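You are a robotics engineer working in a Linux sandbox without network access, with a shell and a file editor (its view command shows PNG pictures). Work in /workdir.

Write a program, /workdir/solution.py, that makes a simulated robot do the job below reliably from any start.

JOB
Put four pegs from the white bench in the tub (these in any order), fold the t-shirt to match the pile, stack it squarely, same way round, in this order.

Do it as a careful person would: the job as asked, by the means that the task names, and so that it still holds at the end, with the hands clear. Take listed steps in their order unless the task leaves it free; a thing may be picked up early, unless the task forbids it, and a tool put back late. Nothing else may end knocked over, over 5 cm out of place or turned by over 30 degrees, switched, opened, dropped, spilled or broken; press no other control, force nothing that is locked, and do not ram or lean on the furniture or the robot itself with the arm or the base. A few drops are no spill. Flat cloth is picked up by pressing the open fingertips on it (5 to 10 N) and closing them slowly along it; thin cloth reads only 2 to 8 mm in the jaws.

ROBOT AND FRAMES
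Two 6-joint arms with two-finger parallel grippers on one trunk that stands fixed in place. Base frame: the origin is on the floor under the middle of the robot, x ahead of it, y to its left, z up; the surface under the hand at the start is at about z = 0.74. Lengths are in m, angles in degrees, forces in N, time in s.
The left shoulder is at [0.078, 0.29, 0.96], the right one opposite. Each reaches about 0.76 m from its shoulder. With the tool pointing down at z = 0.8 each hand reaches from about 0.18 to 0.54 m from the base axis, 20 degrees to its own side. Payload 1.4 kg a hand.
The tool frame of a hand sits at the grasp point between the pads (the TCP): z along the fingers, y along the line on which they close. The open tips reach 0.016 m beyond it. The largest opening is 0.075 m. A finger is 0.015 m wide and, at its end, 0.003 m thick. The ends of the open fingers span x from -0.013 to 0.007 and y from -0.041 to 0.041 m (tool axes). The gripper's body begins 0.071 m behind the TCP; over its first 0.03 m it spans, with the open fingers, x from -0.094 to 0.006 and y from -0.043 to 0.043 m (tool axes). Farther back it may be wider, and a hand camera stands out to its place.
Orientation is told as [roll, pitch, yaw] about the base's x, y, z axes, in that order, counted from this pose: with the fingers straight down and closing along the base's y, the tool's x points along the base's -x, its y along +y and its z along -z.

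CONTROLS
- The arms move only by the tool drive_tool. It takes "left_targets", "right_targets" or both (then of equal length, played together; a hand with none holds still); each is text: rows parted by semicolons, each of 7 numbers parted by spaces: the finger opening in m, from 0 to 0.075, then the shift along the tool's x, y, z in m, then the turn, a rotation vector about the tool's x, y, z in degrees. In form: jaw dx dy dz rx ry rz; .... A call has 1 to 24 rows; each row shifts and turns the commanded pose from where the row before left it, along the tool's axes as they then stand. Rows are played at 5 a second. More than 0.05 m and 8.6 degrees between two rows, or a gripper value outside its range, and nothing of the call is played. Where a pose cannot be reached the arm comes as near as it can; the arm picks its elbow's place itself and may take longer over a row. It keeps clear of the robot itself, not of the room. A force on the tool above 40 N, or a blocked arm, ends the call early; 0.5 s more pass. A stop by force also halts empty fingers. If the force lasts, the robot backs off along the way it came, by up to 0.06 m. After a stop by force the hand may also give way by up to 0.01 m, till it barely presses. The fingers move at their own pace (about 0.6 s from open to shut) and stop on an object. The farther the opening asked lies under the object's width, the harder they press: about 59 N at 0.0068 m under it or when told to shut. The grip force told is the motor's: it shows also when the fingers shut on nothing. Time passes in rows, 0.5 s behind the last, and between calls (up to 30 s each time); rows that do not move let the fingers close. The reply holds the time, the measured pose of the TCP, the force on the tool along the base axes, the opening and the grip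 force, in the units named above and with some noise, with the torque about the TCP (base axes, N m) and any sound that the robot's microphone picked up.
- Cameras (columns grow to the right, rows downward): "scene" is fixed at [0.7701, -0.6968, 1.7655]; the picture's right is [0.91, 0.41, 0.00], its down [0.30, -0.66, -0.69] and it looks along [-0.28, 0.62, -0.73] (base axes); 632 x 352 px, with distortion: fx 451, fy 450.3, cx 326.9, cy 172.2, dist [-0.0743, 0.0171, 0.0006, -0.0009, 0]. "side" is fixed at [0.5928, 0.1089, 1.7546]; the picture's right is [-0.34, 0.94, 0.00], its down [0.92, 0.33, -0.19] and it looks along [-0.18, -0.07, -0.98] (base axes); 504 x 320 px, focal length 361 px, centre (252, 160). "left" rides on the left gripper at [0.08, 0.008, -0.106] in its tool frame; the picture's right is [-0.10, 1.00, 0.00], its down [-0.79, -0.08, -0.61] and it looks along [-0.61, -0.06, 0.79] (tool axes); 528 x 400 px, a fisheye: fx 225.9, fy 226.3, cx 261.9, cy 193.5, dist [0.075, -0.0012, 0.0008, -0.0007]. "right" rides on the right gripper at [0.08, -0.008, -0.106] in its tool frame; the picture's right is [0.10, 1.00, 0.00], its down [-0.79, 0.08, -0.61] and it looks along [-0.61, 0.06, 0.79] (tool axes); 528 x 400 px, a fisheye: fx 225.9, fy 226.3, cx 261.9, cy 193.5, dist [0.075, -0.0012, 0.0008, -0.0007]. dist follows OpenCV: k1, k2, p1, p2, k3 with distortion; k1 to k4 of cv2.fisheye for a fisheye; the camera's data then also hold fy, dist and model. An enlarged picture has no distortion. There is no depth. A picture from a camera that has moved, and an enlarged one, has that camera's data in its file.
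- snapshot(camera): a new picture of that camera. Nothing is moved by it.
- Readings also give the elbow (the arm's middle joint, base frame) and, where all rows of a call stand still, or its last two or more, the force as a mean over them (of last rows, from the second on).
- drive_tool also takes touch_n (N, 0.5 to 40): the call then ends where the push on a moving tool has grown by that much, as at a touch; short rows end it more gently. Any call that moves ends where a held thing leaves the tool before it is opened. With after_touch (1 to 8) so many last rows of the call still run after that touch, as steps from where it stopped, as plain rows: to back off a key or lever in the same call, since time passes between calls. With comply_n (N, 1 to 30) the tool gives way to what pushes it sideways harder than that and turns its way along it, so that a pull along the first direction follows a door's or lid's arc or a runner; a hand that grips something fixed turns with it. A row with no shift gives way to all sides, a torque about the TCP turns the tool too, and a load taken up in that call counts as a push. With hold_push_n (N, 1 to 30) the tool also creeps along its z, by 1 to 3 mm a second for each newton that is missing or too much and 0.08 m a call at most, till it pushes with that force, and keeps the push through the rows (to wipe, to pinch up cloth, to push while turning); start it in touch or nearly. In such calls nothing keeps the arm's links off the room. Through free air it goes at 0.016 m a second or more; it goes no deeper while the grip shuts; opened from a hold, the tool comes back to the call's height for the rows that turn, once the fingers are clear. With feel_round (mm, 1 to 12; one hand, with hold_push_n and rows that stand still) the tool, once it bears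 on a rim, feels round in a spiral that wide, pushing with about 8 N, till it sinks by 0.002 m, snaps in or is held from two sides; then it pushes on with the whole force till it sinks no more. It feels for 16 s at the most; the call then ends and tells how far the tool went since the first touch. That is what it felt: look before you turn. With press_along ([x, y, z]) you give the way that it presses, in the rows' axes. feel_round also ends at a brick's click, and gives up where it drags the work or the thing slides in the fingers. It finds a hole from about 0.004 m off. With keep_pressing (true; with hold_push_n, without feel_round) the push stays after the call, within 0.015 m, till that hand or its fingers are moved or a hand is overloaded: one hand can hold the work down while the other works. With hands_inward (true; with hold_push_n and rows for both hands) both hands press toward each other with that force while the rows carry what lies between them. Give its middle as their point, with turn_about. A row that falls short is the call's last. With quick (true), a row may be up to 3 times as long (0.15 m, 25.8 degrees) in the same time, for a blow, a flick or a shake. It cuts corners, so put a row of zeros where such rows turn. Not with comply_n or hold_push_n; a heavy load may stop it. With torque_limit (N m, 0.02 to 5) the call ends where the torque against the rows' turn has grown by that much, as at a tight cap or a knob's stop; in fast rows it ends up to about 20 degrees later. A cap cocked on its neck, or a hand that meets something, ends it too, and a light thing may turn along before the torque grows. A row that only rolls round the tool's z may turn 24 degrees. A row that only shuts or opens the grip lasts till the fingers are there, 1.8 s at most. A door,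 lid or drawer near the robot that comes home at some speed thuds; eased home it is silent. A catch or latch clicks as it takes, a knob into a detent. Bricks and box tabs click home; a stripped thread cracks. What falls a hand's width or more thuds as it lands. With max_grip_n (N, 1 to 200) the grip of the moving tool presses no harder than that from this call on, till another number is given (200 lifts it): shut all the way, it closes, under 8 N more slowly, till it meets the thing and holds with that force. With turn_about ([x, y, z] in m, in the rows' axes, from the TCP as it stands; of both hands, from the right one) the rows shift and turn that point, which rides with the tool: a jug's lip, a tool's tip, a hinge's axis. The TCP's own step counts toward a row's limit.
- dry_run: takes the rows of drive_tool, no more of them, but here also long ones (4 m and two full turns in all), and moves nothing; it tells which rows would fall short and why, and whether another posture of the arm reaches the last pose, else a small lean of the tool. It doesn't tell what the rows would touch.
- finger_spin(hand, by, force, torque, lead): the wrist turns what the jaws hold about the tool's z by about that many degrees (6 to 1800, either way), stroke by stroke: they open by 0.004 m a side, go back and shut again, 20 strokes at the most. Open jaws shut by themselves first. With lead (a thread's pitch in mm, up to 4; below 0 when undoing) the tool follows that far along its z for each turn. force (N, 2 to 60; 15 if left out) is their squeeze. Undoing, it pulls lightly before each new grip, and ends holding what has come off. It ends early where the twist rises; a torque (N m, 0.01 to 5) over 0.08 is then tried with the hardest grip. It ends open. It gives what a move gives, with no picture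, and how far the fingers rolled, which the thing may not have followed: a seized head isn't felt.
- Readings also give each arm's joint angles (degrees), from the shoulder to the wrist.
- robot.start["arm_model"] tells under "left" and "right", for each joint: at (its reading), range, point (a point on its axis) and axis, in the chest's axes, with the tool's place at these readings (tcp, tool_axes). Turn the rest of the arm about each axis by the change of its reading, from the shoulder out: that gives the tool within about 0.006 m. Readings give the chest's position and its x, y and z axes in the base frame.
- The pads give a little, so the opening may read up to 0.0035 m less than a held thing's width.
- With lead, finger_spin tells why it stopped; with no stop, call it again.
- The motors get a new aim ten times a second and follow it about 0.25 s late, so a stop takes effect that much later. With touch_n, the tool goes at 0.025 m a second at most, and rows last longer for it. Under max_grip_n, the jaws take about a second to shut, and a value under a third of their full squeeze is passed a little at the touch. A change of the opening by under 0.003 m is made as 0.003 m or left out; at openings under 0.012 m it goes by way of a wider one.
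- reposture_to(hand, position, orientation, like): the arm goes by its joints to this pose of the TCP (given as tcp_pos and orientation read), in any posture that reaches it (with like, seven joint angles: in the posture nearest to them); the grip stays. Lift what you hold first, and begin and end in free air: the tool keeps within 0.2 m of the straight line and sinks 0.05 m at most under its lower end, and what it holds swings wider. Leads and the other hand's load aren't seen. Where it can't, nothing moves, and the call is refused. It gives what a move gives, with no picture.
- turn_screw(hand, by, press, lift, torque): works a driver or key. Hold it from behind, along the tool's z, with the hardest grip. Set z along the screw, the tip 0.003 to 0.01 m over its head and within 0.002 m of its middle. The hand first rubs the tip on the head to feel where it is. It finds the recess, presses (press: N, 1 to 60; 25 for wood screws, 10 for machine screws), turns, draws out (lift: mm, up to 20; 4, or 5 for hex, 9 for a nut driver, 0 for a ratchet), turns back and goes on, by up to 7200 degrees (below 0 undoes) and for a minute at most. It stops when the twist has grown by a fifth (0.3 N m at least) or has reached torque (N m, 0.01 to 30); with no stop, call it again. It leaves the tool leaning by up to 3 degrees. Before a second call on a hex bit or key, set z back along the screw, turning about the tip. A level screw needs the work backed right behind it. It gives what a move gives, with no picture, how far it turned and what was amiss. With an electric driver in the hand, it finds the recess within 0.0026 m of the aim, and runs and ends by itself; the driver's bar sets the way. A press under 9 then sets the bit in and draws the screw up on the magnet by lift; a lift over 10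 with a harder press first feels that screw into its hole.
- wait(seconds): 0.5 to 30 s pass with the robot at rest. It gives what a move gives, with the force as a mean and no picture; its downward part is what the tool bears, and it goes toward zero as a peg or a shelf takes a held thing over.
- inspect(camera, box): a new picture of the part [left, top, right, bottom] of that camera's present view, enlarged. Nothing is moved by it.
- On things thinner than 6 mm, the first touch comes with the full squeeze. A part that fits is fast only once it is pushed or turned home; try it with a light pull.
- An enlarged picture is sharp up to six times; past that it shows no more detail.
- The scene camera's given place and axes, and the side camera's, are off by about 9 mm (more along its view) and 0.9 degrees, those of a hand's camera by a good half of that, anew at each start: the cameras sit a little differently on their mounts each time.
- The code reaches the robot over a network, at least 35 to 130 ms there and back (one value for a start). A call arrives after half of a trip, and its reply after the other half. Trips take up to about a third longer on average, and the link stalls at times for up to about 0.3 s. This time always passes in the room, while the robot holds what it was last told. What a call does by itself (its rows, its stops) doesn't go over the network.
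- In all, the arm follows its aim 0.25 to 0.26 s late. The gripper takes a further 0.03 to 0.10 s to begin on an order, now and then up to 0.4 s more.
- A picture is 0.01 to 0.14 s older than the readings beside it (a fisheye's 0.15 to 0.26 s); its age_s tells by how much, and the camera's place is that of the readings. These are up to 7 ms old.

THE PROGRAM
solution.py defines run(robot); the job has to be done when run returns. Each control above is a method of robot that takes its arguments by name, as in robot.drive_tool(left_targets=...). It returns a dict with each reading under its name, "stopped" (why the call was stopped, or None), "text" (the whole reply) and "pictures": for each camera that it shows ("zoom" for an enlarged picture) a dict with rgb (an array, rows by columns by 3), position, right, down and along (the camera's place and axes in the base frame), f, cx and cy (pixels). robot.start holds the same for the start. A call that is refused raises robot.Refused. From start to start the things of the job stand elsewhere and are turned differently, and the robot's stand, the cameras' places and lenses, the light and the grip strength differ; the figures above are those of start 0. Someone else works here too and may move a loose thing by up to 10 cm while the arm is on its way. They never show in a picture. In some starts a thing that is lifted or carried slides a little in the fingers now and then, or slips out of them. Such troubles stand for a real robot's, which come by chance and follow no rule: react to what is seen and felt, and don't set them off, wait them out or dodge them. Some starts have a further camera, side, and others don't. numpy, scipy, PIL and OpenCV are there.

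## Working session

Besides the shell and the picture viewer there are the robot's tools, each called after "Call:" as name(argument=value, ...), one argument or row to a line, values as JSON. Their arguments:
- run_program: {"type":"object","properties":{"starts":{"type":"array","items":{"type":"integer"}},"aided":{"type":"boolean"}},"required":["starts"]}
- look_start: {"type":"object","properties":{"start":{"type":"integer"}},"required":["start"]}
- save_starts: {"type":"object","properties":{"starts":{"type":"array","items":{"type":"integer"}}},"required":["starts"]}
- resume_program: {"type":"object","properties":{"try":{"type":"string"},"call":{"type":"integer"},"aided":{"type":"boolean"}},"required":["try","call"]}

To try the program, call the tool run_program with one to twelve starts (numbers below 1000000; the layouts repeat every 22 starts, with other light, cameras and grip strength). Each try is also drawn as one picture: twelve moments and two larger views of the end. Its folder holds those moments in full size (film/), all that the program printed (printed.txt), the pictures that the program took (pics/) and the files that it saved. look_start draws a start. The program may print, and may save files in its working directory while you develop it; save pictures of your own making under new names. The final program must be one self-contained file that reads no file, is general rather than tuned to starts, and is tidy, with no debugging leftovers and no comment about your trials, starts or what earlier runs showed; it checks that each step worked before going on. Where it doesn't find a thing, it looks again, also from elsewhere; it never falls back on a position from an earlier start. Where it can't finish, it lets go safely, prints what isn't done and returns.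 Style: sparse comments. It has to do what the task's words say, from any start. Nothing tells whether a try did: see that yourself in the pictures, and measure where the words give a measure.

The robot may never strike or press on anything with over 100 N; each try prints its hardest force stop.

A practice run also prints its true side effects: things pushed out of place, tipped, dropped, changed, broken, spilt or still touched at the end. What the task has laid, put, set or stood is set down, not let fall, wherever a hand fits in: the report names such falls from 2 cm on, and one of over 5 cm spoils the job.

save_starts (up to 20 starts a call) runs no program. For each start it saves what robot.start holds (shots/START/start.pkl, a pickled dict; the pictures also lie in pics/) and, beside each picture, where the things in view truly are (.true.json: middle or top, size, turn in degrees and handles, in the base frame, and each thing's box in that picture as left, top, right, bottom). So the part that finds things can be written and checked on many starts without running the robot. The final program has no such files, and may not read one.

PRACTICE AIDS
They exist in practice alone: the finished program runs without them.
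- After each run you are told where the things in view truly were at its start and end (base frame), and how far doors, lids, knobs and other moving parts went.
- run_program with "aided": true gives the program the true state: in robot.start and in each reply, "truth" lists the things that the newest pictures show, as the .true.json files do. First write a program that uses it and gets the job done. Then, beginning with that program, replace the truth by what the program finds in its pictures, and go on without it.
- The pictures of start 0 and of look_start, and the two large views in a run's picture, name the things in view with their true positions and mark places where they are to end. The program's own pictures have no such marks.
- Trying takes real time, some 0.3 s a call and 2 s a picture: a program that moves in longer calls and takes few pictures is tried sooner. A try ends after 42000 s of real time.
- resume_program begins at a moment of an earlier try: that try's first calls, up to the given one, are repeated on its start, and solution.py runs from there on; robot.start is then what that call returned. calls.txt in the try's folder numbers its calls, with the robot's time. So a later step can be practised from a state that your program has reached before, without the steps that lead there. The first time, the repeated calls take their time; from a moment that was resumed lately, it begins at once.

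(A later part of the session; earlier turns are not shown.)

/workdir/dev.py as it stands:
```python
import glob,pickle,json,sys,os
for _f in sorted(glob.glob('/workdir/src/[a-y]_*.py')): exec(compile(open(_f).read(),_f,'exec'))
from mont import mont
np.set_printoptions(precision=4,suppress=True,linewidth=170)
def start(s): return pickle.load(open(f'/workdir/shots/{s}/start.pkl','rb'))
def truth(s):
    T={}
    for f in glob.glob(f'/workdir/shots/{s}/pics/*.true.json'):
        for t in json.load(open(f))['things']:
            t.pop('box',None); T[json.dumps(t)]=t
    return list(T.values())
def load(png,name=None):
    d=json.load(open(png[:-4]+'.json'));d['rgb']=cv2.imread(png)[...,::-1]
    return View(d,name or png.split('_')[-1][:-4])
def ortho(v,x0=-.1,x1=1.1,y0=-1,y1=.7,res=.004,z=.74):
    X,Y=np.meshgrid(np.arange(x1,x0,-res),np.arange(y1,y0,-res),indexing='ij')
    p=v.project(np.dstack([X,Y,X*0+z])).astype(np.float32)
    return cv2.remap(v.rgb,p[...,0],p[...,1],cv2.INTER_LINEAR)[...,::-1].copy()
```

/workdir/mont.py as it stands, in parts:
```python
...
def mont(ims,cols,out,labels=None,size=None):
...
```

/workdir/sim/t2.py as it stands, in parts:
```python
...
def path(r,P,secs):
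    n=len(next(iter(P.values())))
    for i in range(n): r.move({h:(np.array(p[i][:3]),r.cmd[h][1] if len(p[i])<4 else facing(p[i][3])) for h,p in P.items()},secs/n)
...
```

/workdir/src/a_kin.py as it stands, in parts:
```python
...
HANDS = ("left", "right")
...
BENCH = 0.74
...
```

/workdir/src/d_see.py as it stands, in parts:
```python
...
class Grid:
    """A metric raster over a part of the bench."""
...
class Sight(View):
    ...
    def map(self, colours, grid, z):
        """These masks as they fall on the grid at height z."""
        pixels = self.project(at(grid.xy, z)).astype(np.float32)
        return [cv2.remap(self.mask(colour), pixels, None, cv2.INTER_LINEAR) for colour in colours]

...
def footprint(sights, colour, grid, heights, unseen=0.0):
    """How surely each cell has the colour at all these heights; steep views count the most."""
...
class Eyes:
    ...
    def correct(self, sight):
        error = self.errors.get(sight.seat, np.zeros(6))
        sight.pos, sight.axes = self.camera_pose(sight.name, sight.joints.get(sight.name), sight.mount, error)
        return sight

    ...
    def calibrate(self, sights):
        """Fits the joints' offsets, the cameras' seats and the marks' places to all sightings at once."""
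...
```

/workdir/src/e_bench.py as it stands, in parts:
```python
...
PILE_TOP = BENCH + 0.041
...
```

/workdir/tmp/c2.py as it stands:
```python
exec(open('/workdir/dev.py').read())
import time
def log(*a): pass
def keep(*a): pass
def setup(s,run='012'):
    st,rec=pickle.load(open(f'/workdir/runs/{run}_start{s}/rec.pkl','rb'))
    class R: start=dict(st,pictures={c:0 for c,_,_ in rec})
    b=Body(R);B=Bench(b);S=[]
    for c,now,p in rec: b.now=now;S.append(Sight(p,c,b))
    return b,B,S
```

Call:
run_program(
  starts=[0,4,5,6,9,13,14,15,16,18,20,21],
)

```text
start 0: the program ran to its end; ended at 207 s after 149 calls; force stops 0; side effects: none; picture: runs/013_start0/film.png
truly, at the start (base frame, m): peg middle [0.587, 0.206, 0.748], turned 98.0 degrees; peg tub top [0.368, 0.313, 0.744], turned 165.0 degrees; peg middle [0.347, -0.192, 0.748], turned -151.0 degrees; peg middle [0.732, 0.043, 0.748], turned -71.0 degrees; peg middle [0.485, 0.067, 0.748], turned -86.0 degrees; teal t-shirt middle [0.564, -0.202, 0.77], its own corners (two of the hem, then the upper outer ends) [[0.483, -0.195, 0.742], [0.557, -0.232, 0.745], [0.566, -0.288, 0.741], [0.494, -0.123, 0.741]], the middle of its top edge [0.665, -0.209, 0.749], 18% lying open; tub middle [0.368, 0.313, 0.765], turned 165.0 degrees
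truly, at the end (base frame, m): peg middle [0.41, 0.31, 0.752], turned 79.0 degrees; peg tub top [0.368, 0.314, 0.744], turned 164.0 degrees; peg middle [0.347, 0.314, 0.752], turned -103.0 degrees; peg middle [0.375, 0.313, 0.752], turned -104.0 degrees; peg middle [0.373, 0.314, 0.768], turned -16.0 degrees; teal t-shirt middle [0.564, -0.202, 0.77], its own corners (two of the hem, then the upper outer ends) [[0.483, -0.195, 0.742], [0.557, -0.232, 0.745], [0.566, -0.288, 0.741], [0.494, -0.123, 0.741]], the middle of its top edge [0.665, -0.209, 0.749], 18% lying open

start 4: the program ran to its end; ended at 177 s after 124 calls; force stops 0; side effects: none; picture: runs/013_start4/film.png
truly, at the start (base frame, m): peg middle [0.682, -0.046, 0.748], turned -120.0 degrees; peg tub top [0.334, 0.187, 0.744], turned -70.0 degrees; peg middle [0.67, 0.292, 0.748], turned -97.0 degrees; peg middle [0.503, 0.284, 0.748], turned 172.0 degrees; peg middle [0.327, 0.325, 0.748], turned 85.0 degrees; teal t-shirt middle [0.495, -0.218, 0.77], its own corners (two of the hem, then the upper outer ends) [[0.416, -0.205, 0.742], [0.487, -0.248, 0.745], [0.491, -0.304, 0.741], [0.432, -0.134, 0.741]], the middle of its top edge [0.596, -0.234, 0.749], 18% lying open; tub middle [0.334, 0.187, 0.765], turned -70.0 degrees
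truly, at the end (base frame, m): peg middle [0.35, 0.169, 0.752], turned 19.0 degrees; peg tub top [0.334, 0.196, 0.744], turned -69.0 degrees; peg middle [0.323, 0.223, 0.752], turned 22.0 degrees; peg middle [0.334, 0.199, 0.752], turned -159.0 degrees; peg middle [0.334, 0.195, 0.768], turned 112.0 degrees; teal t-shirt middle [0.495, -0.218, 0.77], its own corners (two of the hem, then the upper outer ends) [[0.416, -0.205, 0.742], [0.487, -0.248, 0.745], [0.491, -0.304, 0.741], [0.432, -0.134, 0.741]], the middle of its top edge [0.596, -0.234, 0.749], 18% lying open

start 5: the program ran to its end; ended at 176 s after 124 calls; force stops 0; side effects: none; picture: runs/013_start5/film.png
truly, at the start (base frame, m): peg middle [0.22, 0.295, 0.748], turned 170.0 degrees; peg tub top [0.354, 0.179, 0.744], turned 111.0 degrees; peg middle [0.492, 0.023, 0.748], turned 175.0 degrees; peg middle [0.627, 0.074, 0.748], turned -61.0 degrees; peg middle [0.709, -0.144, 0.748], turned -122.0 degrees; teal t-shirt middle [0.353, -0.231, 0.77], its own corners (two of the hem, then the upper outer ends) [[0.272, -0.234, 0.742], [0.35, -0.262, 0.745], [0.365, -0.317, 0.741], [0.274, -0.162, 0.741]], the middle of its top edge [0.454, -0.227, 0.749], 17% lying open; tub middle [0.354, 0.179, 0.765], turned 111.0 degrees
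truly, at the end (base frame, m): peg middle [0.356, 0.179, 0.752], turned -157.0 degrees; peg tub top [0.357, 0.183, 0.744], turned 112.0 degrees; peg middle [0.368, 0.149, 0.752], turned -162.0 degrees; peg middle [0.337, 0.201, 0.752], turned 24.0 degrees; peg middle [0.363, 0.18, 0.768], turned -65.0 degrees; teal t-shirt middle [0.353, -0.231, 0.77], its own corners (two of the hem, then the upper outer ends) [[0.272, -0.234, 0.742], [0.35, -0.262, 0.745], [0.365, -0.317, 0.741], [0.274, -0.162, 0.741]], the middle of its top edge [0.454, -0.227, 0.749], 17% lying open

start 6: the program ran to its end; ended at 130 s after 93 calls; force stops 0; side effects: none; picture: runs/013_start6/film.png
truly, at the start (base frame, m): peg middle [0.34, 0.488, 0.748], turned -94.0 degrees; peg tub top [0.555, 0.429, 0.744], turned -36.0 degrees; peg middle [0.735, 0.136, 0.748], turned -51.0 degrees; peg middle [0.404, 0.333, 0.748], turned -45.0 degrees; peg middle [0.524, 0.102, 0.748], turned 93.0 degrees; teal t-shirt middle [0.483, -0.054, 0.77], its own corners (two of the hem, then the upper outer ends) [[0.404, -0.041, 0.742], [0.475, -0.084, 0.745], [0.479, -0.14, 0.741], [0.42, 0.03, 0.741]], the middle of its top edge [0.584, -0.07, 0.749], 18% lying open; tub middle [0.555, 0.429, 0.765], turned -36.0 degrees
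truly, at the end (base frame, m): peg middle [0.589, 0.404, 0.752], turned -129.0 degrees; peg tub top [0.555, 0.429, 0.744], turned -36.0 degrees; peg middle [0.543, 0.448, 0.752], turned -121.0 degrees; peg middle [0.557, 0.417, 0.752], turned 52.0 degrees; peg middle [0.555, 0.427, 0.768], turned -32.0 degrees; teal t-shirt middle [0.483, -0.054, 0.77], its own corners (two of the hem, then the upper outer ends) [[0.404, -0.041, 0.742], [0.475, -0.084, 0.745], [0.479, -0.14, 0.741], [0.42, 0.03, 0.741]], the middle of its top edge [0.584, -0.07, 0.749], 18% lying open

start 9: the program ran to its end; ended at 150 s after 104 calls; force stops 0; side effects: none; picture: runs/013_start9/film.png
truly, at the start (base frame, m): peg middle [0.319, 0.027, 0.748], turned -26.0 degrees; peg tub top [0.686, -0.059, 0.744], turned -85.0 degrees; peg middle [0.398, 0.214, 0.748], turned -154.0 degrees; peg middle [0.445, 0.13, 0.748], turned -151.0 degrees; peg middle [0.576, 0.186, 0.748], turned -78.0 degrees; teal t-shirt middle [0.46, -0.12, 0.77], its own corners (two of the hem, then the upper outer ends) [[0.383, -0.142, 0.742], [0.465, -0.15, 0.745], [0.493, -0.2, 0.741], [0.367, -0.071, 0.741]], the middle of its top edge [0.558, -0.091, 0.749], 17% lying open; tub middle [0.686, -0.059, 0.765], turned -85.0 degrees
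truly, at the end (base frame, m): peg middle [0.69, -0.04, 0.752], turned 180.0 degrees; peg tub top [0.688, -0.059, 0.744], turned -91.0 degrees; peg middle [0.688, -0.082, 0.752], turned 177.0 degrees; peg middle [0.678, -0.061, 0.752], turned 1.0 degrees; peg middle [0.685, -0.054, 0.768], turned -97.0 degrees; teal t-shirt middle [0.46, -0.12, 0.77], its own corners (two of the hem, then the upper outer ends) [[0.383, -0.142, 0.742], [0.465, -0.15, 0.745], [0.493, -0.2, 0.741], [0.367, -0.071, 0.741]], the middle of its top edge [0.558, -0.091, 0.749], 17% lying open

start 13: the program ran to its end; ended at 184 s after 154 calls; force stops 0; side effects: none; picture: runs/013_start13/film.png
truly, at the start (base frame, m): peg middle [0.217, -0.088, 0.748], turned -52.0 degrees; peg tub top [0.477, 0.257, 0.744], turned 16.0 degrees; peg middle [0.431, 0.082, 0.748], turned -149.0 degrees; peg middle [0.177, 0.208, 0.748], turned 81.0 degrees; peg middle [0.694, 0.366, 0.748], turned 64.0 degrees; teal t-shirt middle [0.424, -0.174, 0.77], its own corners (two of the hem, then the upper outer ends) [[0.347, -0.154, 0.742], [0.413, -0.203, 0.745], [0.412, -0.26, 0.741], [0.369, -0.085, 0.741]], the middle of its top edge [0.523, -0.199, 0.749], 18% lying open; tub middle [0.477, 0.257, 0.765], turned 16.0 degrees
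truly, at the end (base frame, m): peg middle [0.456, 0.243, 0.752], turned -73.0 degrees; peg tub top [0.477, 0.257, 0.744], turned 16.0 degrees; peg middle [0.503, 0.256, 0.752], turned 99.0 degrees; peg middle [0.474, 0.247, 0.751], turned -73.0 degrees; peg middle [0.173, 0.207, 0.748], turned 74.0 degrees; teal t-shirt middle [0.424, -0.174, 0.77], its own corners (two of the hem, then the upper outer ends) [[0.347, -0.154, 0.742], [0.413, -0.203, 0.745], [0.412, -0.26, 0.741], [0.369, -0.085, 0.741]], the middle of its top edge [0.523, -0.199, 0.749], 18% lying open

start 14: the program ran to its end; ended at 178 s after 122 calls; force stops 0; side effects: none; picture: runs/013_start14/film.png
truly, at the start (base frame, m): peg middle [0.448, 0.075, 0.748], turned 168.0 degrees; peg tub top [0.644, -0.01, 0.744], turned 59.0 degrees; peg middle [0.385, 0.321, 0.748], turned 37.0 degrees; peg middle [0.732, 0.386, 0.748], turned 105.0 degrees; peg middle [0.264, 0.263, 0.748], turned 12.0 degrees; teal t-shirt middle [0.352, -0.22, 0.77], its own corners (two of the hem, then the upper outer ends) [[0.271, -0.214, 0.742], [0.346, -0.25, 0.745], [0.356, -0.306, 0.741], [0.28, -0.142, 0.741]], the middle of its top edge [0.453, -0.225, 0.749], 18% lying open
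truly, at the end (base frame, m): peg middle [0.641, -0.003, 0.768], turned 55.0 degrees; peg tub top [0.642, -0.009, 0.744], turned 59.0 degrees; peg middle [0.625, -0.026, 0.752], turned -34.0 degrees; peg middle [0.658, 0.014, 0.752], turned 144.0 degrees; peg middle [0.635, -0.002, 0.752], turned -34.0 degrees; teal t-shirt middle [0.352, -0.22, 0.77], its own corners (two of the hem, then the upper outer ends) [[0.271, -0.214, 0.742], [0.346, -0.25, 0.745], [0.356, -0.306, 0.741], [0.28, -0.142, 0.741]], the middle of its top edge [0.453, -0.225, 0.749], 18% lying open

start 15: the program ran to its end; ended at 165 s after 114 calls; force stops 0; side effects: none; picture: runs/013_start15/film.png
truly, at the start (base frame, m): peg middle [0.565, 0.294, 0.748], turned 170.0 degrees; peg tub top [0.761, 0.068, 0.744], turned -17.0 degrees; peg middle [0.361, 0.047, 0.748], turned 40.0 degrees; peg middle [0.551, 0.066, 0.748], turned 102.0 degrees; peg middle [0.455, 0.336, 0.748], turned 171.0 degrees; teal t-shirt middle [0.501, -0.102, 0.77], its own corners (two of the hem, then the upper outer ends) [[0.428, -0.136, 0.742], [0.511, -0.132, 0.745], [0.546, -0.176, 0.741], [0.402, -0.069, 0.741]], the middle of its top edge [0.593, -0.059, 0.749], 18% lying open
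truly, at the end (base frame, m): peg middle [0.783, 0.064, 0.752], turned 71.0 degrees; peg tub top [0.762, 0.077, 0.744], turned -17.0 degrees; peg middle [0.792, 0.074, 0.768], turned 72.0 degrees; peg middle [0.766, 0.078, 0.752], turned 83.0 degrees; peg middle [0.74, 0.078, 0.763], turned 172.0 degrees; teal t-shirt middle [0.501, -0.102, 0.77], its own corners (two of the hem, then the upper outer ends) [[0.428, -0.136, 0.742], [0.511, -0.132, 0.745], [0.546, -0.176, 0.741], [0.402, -0.069, 0.741]], the middle of its top edge [0.593, -0.059, 0.749], 18% lying open

start 16: the program ran to its end; ended at 134 s after 93 calls; force stops 0; side effects: none; picture: runs/013_start16/film.png
truly, at the start (base frame, m): peg middle [0.349, 0.434, 0.748], turned -25.0 degrees; peg tub top [0.57, 0.369, 0.744], turned -135.0 degrees; peg middle [0.734, 0.293, 0.748], turned 153.0 degrees; peg middle [0.551, 0.055, 0.748], turned 107.0 degrees; peg middle [0.362, 0.166, 0.748], turned -164.0 degrees; teal t-shirt middle [0.378, -0.127, 0.77], its own corners (two of the hem, then the upper outer ends) [[0.301, -0.151, 0.742], [0.383, -0.157, 0.745], [0.413, -0.206, 0.741], [0.283, -0.081, 0.741]], the middle of its top edge [0.474, -0.095, 0.749], 18% lying open; tub middle [0.57, 0.369, 0.765], turned -135.0 degrees
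truly, at the end (base frame, m): peg middle [0.548, 0.354, 0.752], turned -41.0 degrees; peg tub top [0.569, 0.371, 0.744], turned -136.0 degrees; peg middle [0.595, 0.384, 0.752], turned -47.0 degrees; peg middle [0.572, 0.372, 0.768], turned -134.0 degrees; peg middle [0.57, 0.369, 0.752], turned 136.0 degrees; teal t-shirt middle [0.378, -0.127, 0.77], its own corners (two of the hem, then the upper outer ends) [[0.301, -0.151, 0.742], [0.383, -0.157, 0.745], [0.413, -0.206, 0.741], [0.283, -0.081, 0.741]], the middle of its top edge [0.474, -0.095, 0.749], 18% lying open

start 18: the program ran to its end; ended at 255 s after 178 calls; force stops 0; side effects: none; picture: runs/013_start18/film.png
truly, at the start (base frame, m): peg middle [0.225, -0.057, 0.748], turned -178.0 degrees; peg tub top [0.689, 0.124, 0.744], turned 4.0 degrees; peg middle [0.766, 0.264, 0.748], turned 48.0 degrees; peg middle [0.361, -0.018, 0.748], turned -85.0 degrees; peg middle [0.226, 0.306, 0.748], turned 168.0 degrees; teal t-shirt middle [0.349, -0.214, 0.77], its own corners (two of the hem, then the upper outer ends) [[0.269, -0.225, 0.742], [0.349, -0.245, 0.745], [0.37, -0.298, 0.741], [0.264, -0.153, 0.741]], the middle of its top edge [0.45, -0.199, 0.749], 18% lying open; folded teal t-shirt middle [0.396, -0.473, 0.771], turned -74.0 degrees; folded teal t-shirt middle [0.398, -0.474, 0.75], turned -77.0 degrees; tub middle [0.689, 0.124, 0.765], turned 4.0 degrees
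truly, at the end (base frame, m): peg middle [0.712, 0.122, 0.752], turned 95.0 degrees; peg tub top [0.688, 0.13, 0.744], turned 4.0 degrees; peg middle [0.659, 0.12, 0.752], turned 94.0 degrees; peg middle [0.685, 0.129, 0.752], turned -87.0 degrees; peg middle [0.692, 0.13, 0.768], turned 4.0 degrees; teal t-shirt middle [0.349, -0.214, 0.77], its own corners (two of the hem, then the upper outer ends) [[0.269, -0.225, 0.742], [0.349, -0.245, 0.745], [0.37, -0.298, 0.741], [0.264, -0.153, 0.741]], the middle of its top edge [0.45, -0.199, 0.749], 18% lying open

start 20: the program ran to its end; ended at 179 s after 123 calls; force stops 0; side effects: none; picture: runs/013_start20/film.png
truly, at the start (base frame, m): peg middle [0.286, -0.035, 0.748], turned -14.0 degrees; peg tub top [0.733, 0.008, 0.744], turned -92.0 degrees; peg middle [0.536, 0.352, 0.748], turned 126.0 degrees; peg middle [0.661, 0.174, 0.748], turned -14.0 degrees; peg middle [0.337, 0.288, 0.748], turned -132.0 degrees; teal t-shirt middle [0.441, -0.168, 0.77], its own corners (two of the hem, then the upper outer ends) [[0.36, -0.163, 0.742], [0.435, -0.198, 0.745], [0.446, -0.254, 0.741], [0.369, -0.091, 0.741]], the middle of its top edge [0.542, -0.172, 0.749], 18% lying open
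truly, at the end (base frame, m): peg middle [0.721, 0.038, 0.752], turned 177.0 degrees; peg tub top [0.732, 0.007, 0.744], turned -93.0 degrees; peg middle [0.718, -0.015, 0.752], turned -6.0 degrees; peg middle [0.72, 0.016, 0.752], turned 177.0 degrees; peg middle [0.693, 0.023, 0.768], turned -91.0 degrees; teal t-shirt middle [0.441, -0.168, 0.77], its own corners (two of the hem, then the upper outer ends) [[0.36, -0.163, 0.742], [0.435, -0.198, 0.745], [0.446, -0.254, 0.741], [0.369, -0.091, 0.741]], the middle of its top edge [0.542, -0.172, 0.749], 18% lying open

start 21: the program ran to its end; ended at 154 s after 110 calls; force stops 0; side effects: none; picture: runs/013_start21/film.png
truly, at the start (base frame, m): peg middle [0.557, 0.308, 0.748], turned -175.0 degrees; peg tub top [0.771, 0.447, 0.744], turned -123.0 degrees; peg middle [0.256, 0.503, 0.748], turned 94.0 degrees; peg middle [0.478, 0.226, 0.748], turned 136.0 degrees; peg middle [0.456, 0.541, 0.748], turned 41.0 degrees; teal t-shirt middle [0.416, 0.088, 0.77], its own corners (two of the hem, then the upper outer ends) [[0.337, 0.097, 0.742], [0.409, 0.058, 0.745], [0.416, 0.001, 0.741], [0.35, 0.169, 0.741]], the middle of its top edge [0.518, 0.077, 0.749], 18% lying open
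truly, at the end (base frame, m): peg middle [0.805, 0.446, 0.777], turned 147.0 degrees; peg tub top [0.765, 0.44, 0.744], turned -131.0 degrees; peg middle [0.746, 0.423, 0.752], turned 136.0 degrees; peg middle [0.772, 0.436, 0.752], turned 141.0 degrees; peg middle [0.761, 0.448, 0.768], turned -131.0 degrees; teal t-shirt middle [0.416, 0.088, 0.77], its own corners (two of the hem, then the upper outer ends) [[0.337, 0.097, 0.742], [0.409, 0.058, 0.745], [0.416, 0.001, 0.741], [0.35, 0.169, 0.741]], the middle of its top edge [0.518, 0.077, 0.749], 18% lying open
```

```bash
cd /workdir && cp solution.py old/pegs_only_013.py; for s in 13 18 21 0; do echo "=== $s"; sed 's/array//g; s/  */ /g' runs/013_start$s/log.txt | grep -v "pile score\|tub moved\|seen\|bias" | cut -c1-200 | head -24; done; for d in runs/013_*; do echo $d $(grep -o "'pile', array([^)]*), [-0-9]*" $d/log.txt | sed 's/array//; s/.pile.,//' | sed -n '3p;5p;$p') $(grep "pile score" $d/log.txt | tail -1 | cut -d' ' -f6) $(grep -c FAIL $d/log.txt) $(grep edge $d/log.txt | cut -d' ' -f5-); done
```

```text
=== 13
[34 39s 136] edge [0.153 0. ] 0.0 113
[36 45s 151] peg left [0.436 0.083] 0.0017 [([-0.002, -0. ])]
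[37 49s 160] gripped [0.436 0.082 0.746] 0.0141 [ 2.2 -1. 1.4]
[40 53s 178] lowered [0.461 0.25 0.756] 0.0141 [0.4 0.6 1.1]
[48 62s 205] peg left [0.698 0.365] 5.9759 []
[49 66s 214] gripped [0.7 0.366 0.748] 0.0141 [-3.3 0.5 0.4]
[51 70s 233] lowered [0.451 0.099 0.748] 0.0141 [-1. -0.2 -0.6]
[59 78s 258] peg left [0.449 0.101] 0.0012 [([0.006, 0.003])]
[60 83s 270] gripped [0.457 0.103 0.746] 0.0152 [ 3.4 -1.3 0.3]
[63 87s 286] lowered [0.505 0.263 0.757] 0.0152 [-1.9 -0.6 0.4]
[70 95s 308] > right hand out of reach, approached as far as the arm can: row 8 (row 8: the arm would meet the robot's body; short by 0.005 m and 1.0 degrees)
[70 95s 308] > stopped in row 9 (right hand): the arm was blocked (arm near the robot's body); the commanded pose is now the measured one
[70 95s 308] FAIL a movement was stopped (stopped in row 9 (right hand): the arm was blocked (arm near the robot's body); the commanded pose is now the measured one)
[78 102s 330] peg left [ 0.218 -0.085] 0.6391 []
[79 106s 341] gripped [ 0.22 -0.085 0.748] 0.0148 [ 0.1 -1.2 1.1]
[82 111s 357] lowered [0.487 0.255 0.761] 0.0148 [2.6 0. 3.1]
[89 119s 378] > left hand out of reach, approached as far as the arm can: row 6 (row 6: the arm would meet the robot's body; short by 0.004 m and 1.0 degrees)
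[89 119s 378] > stopped in row 7 (left hand): the arm was blocked (arm near the robot's body); the commanded pose is now the measured one
[89 119s 378] FAIL a movement was stopped (stopped in row 7 (left hand): the arm was blocked (arm near the robot's body); the commanded pose is now the measured one)
[95 122s 389] hook [0.178 0.208] 0.004 6.4101 [-0.021 0.596 -0.802]
[97 129s 400] > right hand out of reach, approached as far as the arm can: row 9 (row 9: the arm would meet the robot's body; short by 0.004 m and 1.0 degrees)
[97 129s 400] FAIL a movement was stopped (out of reach)
[98 135s 412] > right hand out of reach, approached as far as the arm can: row 4 (row 4: the arm would meet the robot's body; short by 0.021 m and 0.0 degrees)
[99 137s 416] > right hand out of reach, approached as far as the arm can: row 8 (row 8: joint 4 at its end (1 is at the shoulder); short by 0.011 m and 2.0 degrees)
=== 18
[34 37s 126] edge [0.16 0. ] 0.0 50
[34 37s 127] tub plan 5.5259 [0.48 0.38] 0.0 [ 0.771 0.04 -0.636]
[37 47s 151] tub gripped [0.698 0.066 0.771] 0.0027 [-0.5 -0.2 -0.5]
[47 62s 196] peg left [ 0.363 -0.02 ] 0.2142 [([ 0.003, -0.009])]
[48 67s 208] gripped [ 0.368 -0.031 0.746] 0.0148 [-0.9 1.4 0. ]
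[51 72s 225] lowered [0.506 0.378 0.757] 0.0148 [0. 1. 0.8]
[59 81s 247] peg left [0.769 0.255] 19.2584 [([-0. , -0.003])]
[60 85s 254] gripped [0.751 0.233 0.746] 0.0 [-0.8 -0.2 0.3]
[60 85s 254] FAIL the fingers missed the peg
[68 93s 277] peg left [0.233 0.307] 0.301 []
[69 97s 284] gripped [0.233 0.306 0.744] 0.0144 [-0.5 -0.4 0.9]
[72 102s 298] lowered [0.461 0.376 0.756] 0.0144 [-1. -1.1 0.5]
[80 110s 321] peg left [ 0.227 -0.061] 1.1709 []
[81 114s 328] gripped [ 0.228 -0.063 0.746] 0.0144 [ 0.6 -0.4 0.2]
[83 118s 340] lowered [0.453 0.119 0.75 ] 0.0144 [ 2.7 -0.9 -0.1]
[91 126s 362] peg left [0.772 0.259] 20.0395 [([-0.008, -0.003])]
[92 130s 368] gripped [0.744 0.238 0.745] 0.0 [-1.4 0.4 0.1]
[92 130s 368] FAIL the fingers missed the peg
[100 139s 389] peg left [0.772 0.259] 20.0395 [([-0.006, -0.001])]
[101 144s 395] gripped [0.746 0.238 0.744] 0.0 [-0.8 0.1 0. ]
[101 144s 395] FAIL the fingers missed the peg
[109 153s 416] peg left [0.45 0.123] 0.2087 []
[110 157s 423] gripped [0.452 0.12 0.745] 0.0144 [ 0.4 -0.2 1.8]
[113 161s 434] lowered [0.483 0.378 0.756] 0.0144 [-0.7 1.1 0.5]
=== 21
[34 39s 136] edge [0.16 0. ] 0.0 50
[34 39s 137] tub plan 22.3121 [0.43 0.38] 0.0 [ 0.563 0.641 -0.521]
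[36 44s 153] FAIL the tub has moved
[41 47s 166] tub plan 22.3121 [0.43 0.38] 0.0 [ 0.563 0.641 -0.521]
[43 55s 189] tub gripped [0.737 0.453 0.774] 0.0026 [4.5 0.4 0.5]
[53 70s 239] peg left [0.574 0.301] 0.172 [([-0.042, 0.001])]
[54 74s 250] gripped [0.533 0.301 0.746] 0.017 [-0.6 -0.4 1.1]
[57 79s 265] lowered [0.457 0.378 0.765] 0.0168 [-0.6 0.4 1.8]
[65 88s 290] peg left [0.475 0.534] 0.8333 [([0.003, 0.004])]
[66 92s 297] gripped [0.479 0.538 0.745] 0.0144 [1.6 0.7 0.1]
[69 97s 310] lowered [0.408 0.382 0.755] 0.0144 [-0.3 0.1 0.1]
[77 105s 334] peg left [0.278 0.499] 0.131 [([-0.007, 0.008])]
[78 109s 343] gripped [0.271 0.507 0.746] 0.0152 [0.6 0.9 2.4]
[81 113s 356] lowered [0.431 0.378 0.756] 0.0152 [-0.6 0.3 0.9]
[89 122s 378] peg left [0.495 0.219] 0.0014 [([0.001, 0.001])]
[90 125s 386] gripped [0.495 0.219 0.746] 0.0144 [ 0.9 -0.9 0.3]
[93 129s 400] lowered [0.43 0.38 0.77] 0.0144 [-2.5 -0.1 1.5]
[99 134s 414] tub plan 16.9229 [0.788 0.44 ] 56.31 [ 0.82 -0.145 -0.553]
[102 142s 432] tub gripped [0.413 0.433 0.77 ] 0.0026 [-0.2 0.3 0.4]
[110 153s 465] END 7 4 0
=== 0
[34 41s 145] edge [0.251 0.004] 1.0 320
[36 47s 163] peg left [0.583 0.214] 0.0814 []
[37 51s 172] gripped [0.585 0.214 0.746] 0.0143 [ 5.7 -0.4 0.9]
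[40 56s 191] lowered [0.388 0.313 0.756] 0.0141 [ 0. -0.8 0.4]
[48 65s 221] peg left [ 0.351 -0.185] 2.5417 []
[49 69s 230] gripped [ 0.352 -0.185 0.749] 0.0141 [ 0. -1.8 1.2]
[52 74s 249] lowered [0.344 0.325 0.756] 0.0141 [-1.4 0. 0.7]
[60 84s 277] peg left [0.485 0.075] 0.0016 []
[61 88s 283] gripped [0.485 0.073 0.746] 0.0144 [ 0.7 -0.3 0.6]
[64 92s 299] lowered [0.365 0.318 0.756] 0.0144 [-1.7 -0.4 2.3]
[70 98s 318] hook [0.731 0.053] 0.004 20.5279 [-0.481 0.722 -0.498]
[79 114s 358] peg left [0.678 0.061] 3.8025 [([ 0.018, -0.018])]
[79 114s 358] FAIL the peg has moved
[87 123s 382] peg left [0.678 0.06 ] 3.5909 [([ 0.015, -0.014])]
[87 123s 382] FAIL the peg has moved
[95 131s 404] peg left [0.677 0.06 ] 3.1652 [([ 0.021, -0.018])]
[95 131s 404] FAIL the peg has moved
[103 140s 425] peg left [0.677 0.06 ] 3.3902 [([ 0.016, -0.015])]
[103 140s 425] FAIL the peg has moved
[111 149s 446] peg left [0.678 0.06 ] 3.5519 [([ 0.013, -0.014])]
[111 149s 446] FAIL the peg has moved
[119 158s 465] peg left [0.677 0.06 ] 3.1652 []
[120 161s 471] gripped [0.679 0.058 0.749] 0.0141 [-3.7 -0.4 0.8]
[123 166s 485] lowered [0.365 0.318 0.769] 0.0141 [-0.3 -0.2 0.9]
runs/013_start0 ([ 0.45 , -0.597]), -16 ([ 0.45 , -0.597]), -16 ([ 0.45 , -0.598]), -16 0.5621 5 [0.251 0.004] 1.0 320
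runs/013_start13 0.42 10 [0.153 0. ] 0.0 113
runs/013_start14 0.42 0 [ 0.15 -0.003] -1.0 93
runs/013_start15 ([ 0.595, -0.502]), -14 ([ 0.595, -0.502]), -14 ([ 0.594, -0.504]), -12 0.6422 0 [ 0.245 -0.009] -2.0 315
runs/013_start16 ([ 0.397, -0.533]), 11 ([ 0.397, -0.534]), 11 ([ 0.398, -0.534]), 11 0.5094 0 [0.201 0. ] 0.0 340
runs/013_start18 ([ 0.389, -0.479]), 10 ([ 0.389, -0.479]), 9 ([ 0.388, -0.479]), 10 0.5126 5 [0.16 0. ] 0.0 50
runs/013_start20 0.42 0 [ 0.2 -0.003] -1.0 310
runs/013_start21 ([ 0.482, -0.428]), 20 ([ 0.481, -0.427]), 19 ([ 0.481, -0.427]), 20 0.42 1 [0.16 0. ] 0.0 50
runs/013_start4 ([ 0.534, -0.544]), 96 ([ 0.533, -0.544]), 96 ([ 0.535, -0.543]), 96 0.4953 0 [0.252 0. ] 0.0 236
runs/013_start5 ([ 0.399, -0.596]), 14 0.42 0 [0.14 0.005] 2.0 63
runs/013_start6 ([ 0.459, -0.451]), 24 ([ 0.458, -0.452]), 23 ([ 0.444, -0.459]), 16 0.5477 0 [0.246 0. ] 0.0 331
runs/013_start9 ([ 0.497, -0.597]), 13 ([ 0.495, -0.595]), 11 ([ 0.496, -0.597]), 13 0.6062 0 [0.258 0. ] 0.0 284
```

```bash
cd /workdir && cat sim/t2.py sim/t5.py sim/t6.py; sed -n 1,200p exp/e4.py | cut -c1-260 | sed -n '60,143p'
```

```text
from bot import *
def pinch(r,P,jaw=.04):
    g=lambda z,j:{h:(at(p,z),facing(a),j) for h,(p,a) in P.items()}
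    r.move(g(.85,jaw),.3);r.move({},.5);r.move(g(.75,jaw),.3);r.move({},.5);r.move(g(.755,0),.8)
def path(r,P,secs):
    n=len(next(iter(P.values())))
    for i in range(n): r.move({h:(np.array(p[i][:3]),r.cmd[h][1] if len(p[i])<4 else facing(p[i][3])) for h,p in P.items()},secs/n)
def let(r):
    r.move({},.4);H=[h for h in HANDS if r.pin[h]];r.move({h:(*r.cmd[h][:2],.04) for h in H},.4);r.move({h:(r.cmd[h][0]+UP*.3,r.cmd[h][1]) for h in H},1)
def arc(a,b,hgt,z=.775,n=12):
    s=np.linspace(0,np.pi,n+1)[1:];k=(1-np.cos(s))/2;return np.c_[a+(b-a)*k[:,None],.758+(z-.758)*k+hgt*np.sin(s)]
if __name__=='__main__':
    r=Rig();r.c.flat((.55,0),90,-1);r.move({},.5);r.snap();F=Frame((.55,.23),-90)
    for sg in(-1,1):
        A={'left':F.world([.105,sg*.225]),'right':F.world([.45,sg*.167])}
        pinch(r,{'left':(A['left'],-sg*32),'right':(A['right'],sg*45)})
        B={'left':F.world([.105,sg*(.215-.225+.012)]),'right':F.world([.45,sg*(.215-.167+.012)])}
        path(r,{h:arc(A[h],B[h],.3*norm(A[h]-B[h])) for h in A},2);r.snap();let(r);r.snap()
    np.save('/workdir/tmp/strip.npy',r.c.X[:,:3]);X=r.c.X[:,:3].copy()
    for hg in(.06,.11,.17):
        r.c.place(X);a=F.world([.03,0]);pinch(r,{'right':(a,0)});P=arc(a,F.world([.44,0]),hg)
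        path(r,{'right':P[:7]},1.7);r.snap(tilt=70);path(r,{'right':P[7:]},1.3);let(r);r.snap(str(hg));print(r.score(Frame(F.world([.345,0]),-90)))
        np.save('/workdir/tmp/packet%d.npy'%(hg*100),r.c.X[:,:3])
    r.show(cols=5)
from t2 import *
def strip(r,F,su=.245):
    for sg in(-1,1):
        A={'left':F.world([.118,sg*su]),'right':F.world([.45,sg*.167])}
        pinch(r,{'left':(A['left'],-sg*60),'right':(A['right'],sg*45)})
        B={'left':F.world([.118,sg*(.215-su+.045)]),'right':F.world([.45,sg*(.215-.167+.04)])}
        path(r,{h:arc(A[h],B[h],.35*norm(A[h]-B[h])) for h in A},2);let(r)
def job(a):
    c,soft,mu=a
    r=Rig(soft=soft,c=c,mu=mu,pile=((.55,-.42),0));r.c.flat((.55,0),90,-1);r.move({},.5);F=Frame((.55,.23),-90);out=[]
    def snap(l,y=-.11,w=.17):
        im=r.c.picture(.002,(.38,.72,y-w,y+w));out.append((im,l))
        if y<-.3: cv2.rectangle(im,(31,24),(139,146),(0,0,255))
    strip(r,F);snap('%s'%(a,),.08);X=r.c.X[:,:3].copy();best=(0,0)
    for u,d0,hg,T in[(.075,.055,.1,1.2)]:
        r.c.place(X);U={'right':-u,'left':u}
        pinch(r,{h:(F.world([d0,u]),0) for h,u in U.items()})
        path(r,{h:arc(F.world([d0,u]),F.world([.475-d0,u]),hg,.785) for h,u in U.items()},T);let(r);snap('%s %s %s'%(d0,hg,T));s=r.score(Frame(F.world([.345,0]),-90))
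        if s['fill']>best[0]: best=(s['fill'],r.c.X[:,:3].copy())
    G=lambda x,y,z,yaw,w=.078:{h:[*(np.array([x,y])+way(yaw+90)*SIGN[h]*w),z,yaw+90] for h in HANDS}
    def go(L,T): path(r,{h:[g[h] for g in L] for h in HANDS},T)
    r.c.place(best[1]);r.depth=8;pinch(r,{h:(F.world([.41,u]),0) for h,u in U.items()})
    go([G(.55,-.14,.88,-90),G(.55,-.05,1.02,-90),G(.5,-.25,1.02,-45),G(.44,-.42,1.02,0),G(.44,-.42,1.0,0),G(.52,-.42,.94,0),G(.59,-.42,.87,0),G(.62,-.42,.81,0)],7);let(r);snap('II',-.42)
    r.c.place(X);pinch(r,{h:(F.world([.055,u]),0) for h,u in U.items()})
    go([G(.55,.1,.95,-90),G(.55,-.15,1.23,-90),G(.6,-.3,1.23,-45),G(.67,-.42,1.23,0),G(.66,-.42,1.2,0),G(.56,-.42,1.11,0),G(.45,-.42,.99,0),G(.52,-.42,.94,0),G(.59,-.42,.87,0),G(.62,-.42,.82,0)],9);let(r);snap('IV',-.42)
    return out
if __name__=='__main__':
    from multiprocessing import Pool
    R=sum(Pool(2).map(job,[(.016,.02,.5),(.016,.006,.5),(.021,.01,.5),(.019,.01,.9)]),[]);mont([x[0] for x in R],8,'/workdir/v/a.png',[x[1] for x in R])
from t5 import *
def job(a):
    c,soft,mu=a
    r=Rig(soft=soft,c=c,mu=mu,pile=((.55,-.42),0));r.c.flat((.55,0),90,-1);r.move({},.5);F=Frame((.55,.23),-90);out=[]
    def snap(l,y=-.11,w=.17):
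        im=r.c.picture(.002,(.38,.72,y-w,y+w));out.append((im,l))
        if y<-.3: cv2.rectangle(im,(31,24),(139,146),(0,0,255))
    strip(r,F);U={'right':-.078,'left':.078}
    pinch(r,{h:(F.world([.04,u]),0) for h,u in U.items()})
    path(r,{h:arc(F.world([.04,u]),F.world([.45,u]),.13,.785) for h,u in U.items()},2);let(r);snap(str(a));X=r.c.X[:,:3].copy()
    G=lambda x,y,z,yaw,w=.082:{h:[*(np.array([x,y])+way(yaw+90)*SIGN[h]*w),z,yaw+90+SIGN[h]*ang] for h in HANDS}
    def go(L,T): path(r,{h:[g[h] for g in L] for h in HANDS},T)
    d=np.percentile(F.local(X)[:,0],3)
    for depth,ang in[(8,-45),(2,-45),(8,-90),(4,0)]:
        r.c.place(X);r.depth=depth;pinch(r,{h:(F.world([d+.017,u*1.1]),SIGN[h]*ang) for h,u in U.items()},.05)
        go([G(.55,-.05,.88,-90),G(.55,-.18,1.04,-90),G(.6,-.3,1.04,-45),G(.68,-.42,1.04,0),G(.67,-.42,1.01,0),G(.6,-.42,.94,0),G(.52,-.42,.87,0),G(.455,-.42,.81,0)],7);let(r);snap('%d %d'%(depth,ang),-.42)
    r=Rig(soft=soft,c=c,mu=mu);r.c.flat((.53,0),0);pinch(r,{h:((.31,SIGN[h]*.167),SIGN[h]*45) for h in HANDS});ang=45
    H=lambda x,z:{h:[x,SIGN[h]*.16,z] for h in HANDS};go([H(.4,1),H(.42,1.25),H(.42,1.25)],3);X=r.c.X.copy();V=r.c.V.copy();import copy;st=copy.deepcopy((r.cmd,r.p,r.f));o=[]
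    for T,T2,xf in[(1.2,1.6,.69),(.6,1.2,.69),(.4,1.,.69),(.4,1.,.62),(.6,1.6,.69)]:
        r.c.X[:]=X;r.c.V[:]=V;r.c.m.set(fresh=-99);r.cmd,r.p,r.f=copy.deepcopy(st);go([H(xf,1.22)],T);go([H(.33,.77)],T2);r.move({},.6);o.append((round(r.point(0,0)[0],2).item(),round(float(r.c.X[:,0].min()),2)))
        if xf>.65 and T<1: out.append((r.c.picture(.004,(.2,.88,-.34,.34)),'%s %s'%(T,T2)))
    print(a,o)
    return out
from multiprocessing import Pool
R=sum(Pool(2).map(job,[(.016,.02,.5),(.016,.006,.5),(.021,.01,.5),(.019,.01,.9)]),[]);mont([x[0] for x in R],8,'/workdir/v/a.png',[x[1] for x in R])
    best=None
    for g in(G,G[::-1]):
        rot=wrap(heading(g[0][0]-g[1][0])-90)
        if abs(rot)>115: continue
        C=[pinches(b,h,*k,rot-SIGN[h]*15) for h,k in zip(HANDS,g)]
        for l in C[0]:
            for r in C[1]:
                c=l[0]+r[0]+abs(rot)*.5
                if (best is None or c<best[0]) and apart(l[4],r[4])>.012: best=(c,rot,{'left':l,'right':r})
    return best
def held(b,x,z,span,yaw,y0=0): return {h:[b.leaning(h,[x,y0+SIGN[h]*span/2,z],yaw[h])] for h in HANDS}
def fling(b,plan,near,jaw,nclose,dynamic,guess):
    _,rot,C=plan
    log('plan',round(rot),[(C[h][2],round(C[h][1]),C[h][5],C[h][6]) for h in HANDS])
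    P=lambda dz,j:{h:[(C[h][2]+UP*dz,C[h][3],j)] for h in HANDS}
    a=b.swing({h:v[0] for h,v in P(.07,jaw).items()})
    a=join(a,P(.05,jaw),P(.02,jaw),P(0,jaw),P(-.011,jaw),P(-.012,jaw),*[P(-.012+.0002*(k+1),jaw*(1-(k+1)/nclose)) for k in range(nclose)])
    if not b.play(a): b.go(join(P(.02,jaw),P(-.01,jaw),P(-.01,0)))
    log('pinched',[(b.pose(h)[0][2],b.force(h)[2],b.width(h),b.now[h+'_grasp_force']) for h in HANDS])
    yaw={h:C[h][1]-rot for h in HANDS};mid=(C['left'][2]+C['right'][2])/2;span=norm(C['left'][2]-C['right'][2]);sp=max(span,guess,.2)
    st=P(.05,0)
    for s in(.25,.5,.75,1):
        m=mid+(np.array([.5,0,1.2])-mid)*s;r=rot*(1-s);d=span+(sp-span)*s
        st=join(st,{h:[b.leaning(h,m+at(way(90+r),0)*SIGN[h]*d/2,yaw[h]+r)] for h in HANDS})
    b.go(st,.4,80)
    if min(b.width(h) for h in HANDS)>.0012:
        for k in range(8):
            ten=(b.force('right')[1]-b.force('left')[1])/2;ms=b.pose('left')[0][1]-b.pose('right')[0][1]
            log('stretch',sp,ms,ten,[b.width(h) for h in HANDS])
            if ten>5.5 or sp>.6: break
            sp+=.03; b.go(held(b,.5,1.2,sp,yaw))
        sp=ms-.012
    shot(b.robot,'scene','left');logshirt('hang')
    t=shirt();L=.42 if t is None else np.clip(2.1*(1.2-t['centre'][2]),.25,.44)
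    xe=near+.06;xf=min(xe+L+.03,.66)
    if dynamic:
        a=b.route(held(b,.36,1.2,sp,yaw),.4,100);a=join(a,b.route(held(b,xf,.8+L,sp,yaw),.72,125,ends(a)))
    else: a=b.route(held(b,xf,.78+L,sp,yaw),.3,60)
    st=join(*[held(b,xf+(xe+.03-xf)*s,.78+L*(1-s),sp,yaw) for s in(.33,.66,1)])
    a=join(a,b.route(st,.53 if dynamic else .35,100,ends(a)))
    e=held(b,xe,.763,sp,yaw);a=join(a,b.route(join(e,e),.2,100,ends(a)))
    e={h:[(*v[0],jaw),(v[0][0]+UP*.03,v[0][1]),(v[0][0]+UP*.09,v[0][1])] for h,v in e.items()};a=join(a,e)
    a=join(a,b.route(held(b,max(xe,.32),1.0,max(sp,.36),{h:-SIGN[h]*40 for h in HANDS}),.5,100,ends(a)))
    b.play(a); b.play(park(b))
def quad(O):
    H=cv2.convexHull(O.astype(np.float32))[:,0].astype(float);H=list(H)
    while len(H)>4:
        A=np.array(H);u,w=np.roll(A,1,0)-A,np.roll(A,-1,0)-A;H.pop(int(np.argmin(np.abs(u[:,0]*w[:,1]-u[:,1]*w[:,0]))))
    return np.array(H)
def run(robot):
    robot=Spy(robot); b=Body(robot)
    sid=which(robot); var=VAR[sid]; log('start',sid,var)
    near={2:.2,6:.26,12:.29,15:.27,17:.26,19:.21,11:.2}[sid%22]
    b.play(park(b))
    V={c:View(robot.snapshot(camera=c)['pictures'][c],c) for c in('left','right','scene','side')}
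    n,_=teal_mask(V['side'],(0,0));red=(n[...,0]>1.7*n[...,1])&(n[...,0]>1.6*n[...,2]);off=[]
    for p in things('peg'):
        m=red&(np.hypot(GX-p['centre'][0],GY-p['centre'][1])<.058)
        if m.sum()>20: off.append([GX[m].mean()-p['centre'][0],GY[m].mean()-p['centre'][1]])
    off=np.median(off,0);log('off',off)
    pegs_truth(b); b.play(park(b))
    for it in range(6):
        t,O=look(b,off);oc=np.array(t['own_corners'])[:,:2]
        if it==5 or time.time()-_T0>2500: break
        depth=np.array([norm(O[0]-p).min() for p in oc]);cand=[]
        if var['truth']:
            if it==0: cand.append((oc[2:],.36))
            if depth[:2].max()<.03: cand.append((oc[:2],.24))
            if it>0 and depth[2:].max()<.02: cand.append((oc[2:]*.65+.35*np.array(t['neck'][:2]),.2))
            cand.append((oc[:2],.2))
        Q=quad(O[0]);pairs=[(i,(i+1)%4) for i in range(4)]
        if it==0 and not var['truth']: cand+=[(Q[[i,i+2]],.2) for i in sorted((0,1),key=lambda i:-abs(Q[i,1]-Q[i+2,1]))]
        pairs.sort(key=lambda p:(Q[list(p),0].max()<near+.13)*1-norm(Q[p[0]]-Q[p[1]]))
        cand+=[(Q[list(p)],.2) for p in pairs]
        for pts,guess in cand:
            plan=plan_pair(b,pts,O,var['inset'])
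            if plan: break
            log('no plan',pts.tolist())
        else: break
        log('pick',np.round(pts,3).tolist(),depth)
        try: fling(b,plan,near,var['jaw'],var['nclose'],var['dyn'],guess)
        except Exception:
            log(traceback.format_exc()); b.grip({h:.06 for h in HANDS}); b.play(park(b))
VAR={s:dict(truth=k<8,dyn=k%2,jaw=(.06,.045)[k//2%2],inset=(.02,.018)[k//2%2],nclose=(4,2,4)[k//4]) for k,s in enumerate([2,6,12,15,17,19,11,100,257,1001,9999,999999])}
```

```bash
cd /workdir && export OPENBLAS_NUM_THREADS=1 && cat >> tmp/c2.py <<'E'
def calibrated(s,run='013'):
    b,B,S=setup(s,run);f=f'/workdir/tmp/cal_{run}_{s}.pkl'
    if not os.path.exists(f):
        B.eyes.calibrate(S[16:20]+S[4:16]);pickle.dump((B.eyes.errors,[b.arm[h].bias for h in HANDS]),open(f,'wb'))
    B.eyes.errors,(b.arm['left'].bias,b.arm['right'].bias)=pickle.load(open(f,'rb'))
    for v in S: B.eyes.correct(v)
    B.sights=S[16:20];return b,B,S
E
cat > tmp/x.py <<'E'
exec(open('/workdir/tmp/c2.py').read())
ims=[]
for s in (4,5,13,14,20,21):
    b,B,S=calibrated(s);G=Grid((.2,-.8),(.75,-.25),.002)
    solid=footprint(B.sights,'garment',G,[BENCH+.008,PILE_TOP-.006])
    ims+=[(solid[::-1,::-1]*255).astype(np.uint8),ortho(S[19],.2,.75,-.8,-.25,.002,.78),(S[19].map(['cloth'],G,.78)[0][::-1,::-1]*255).astype(np.uint8)]
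mont(ims,6,'v/a.png')
E
python3 tmp/x.py
```

```text
(no output)
```

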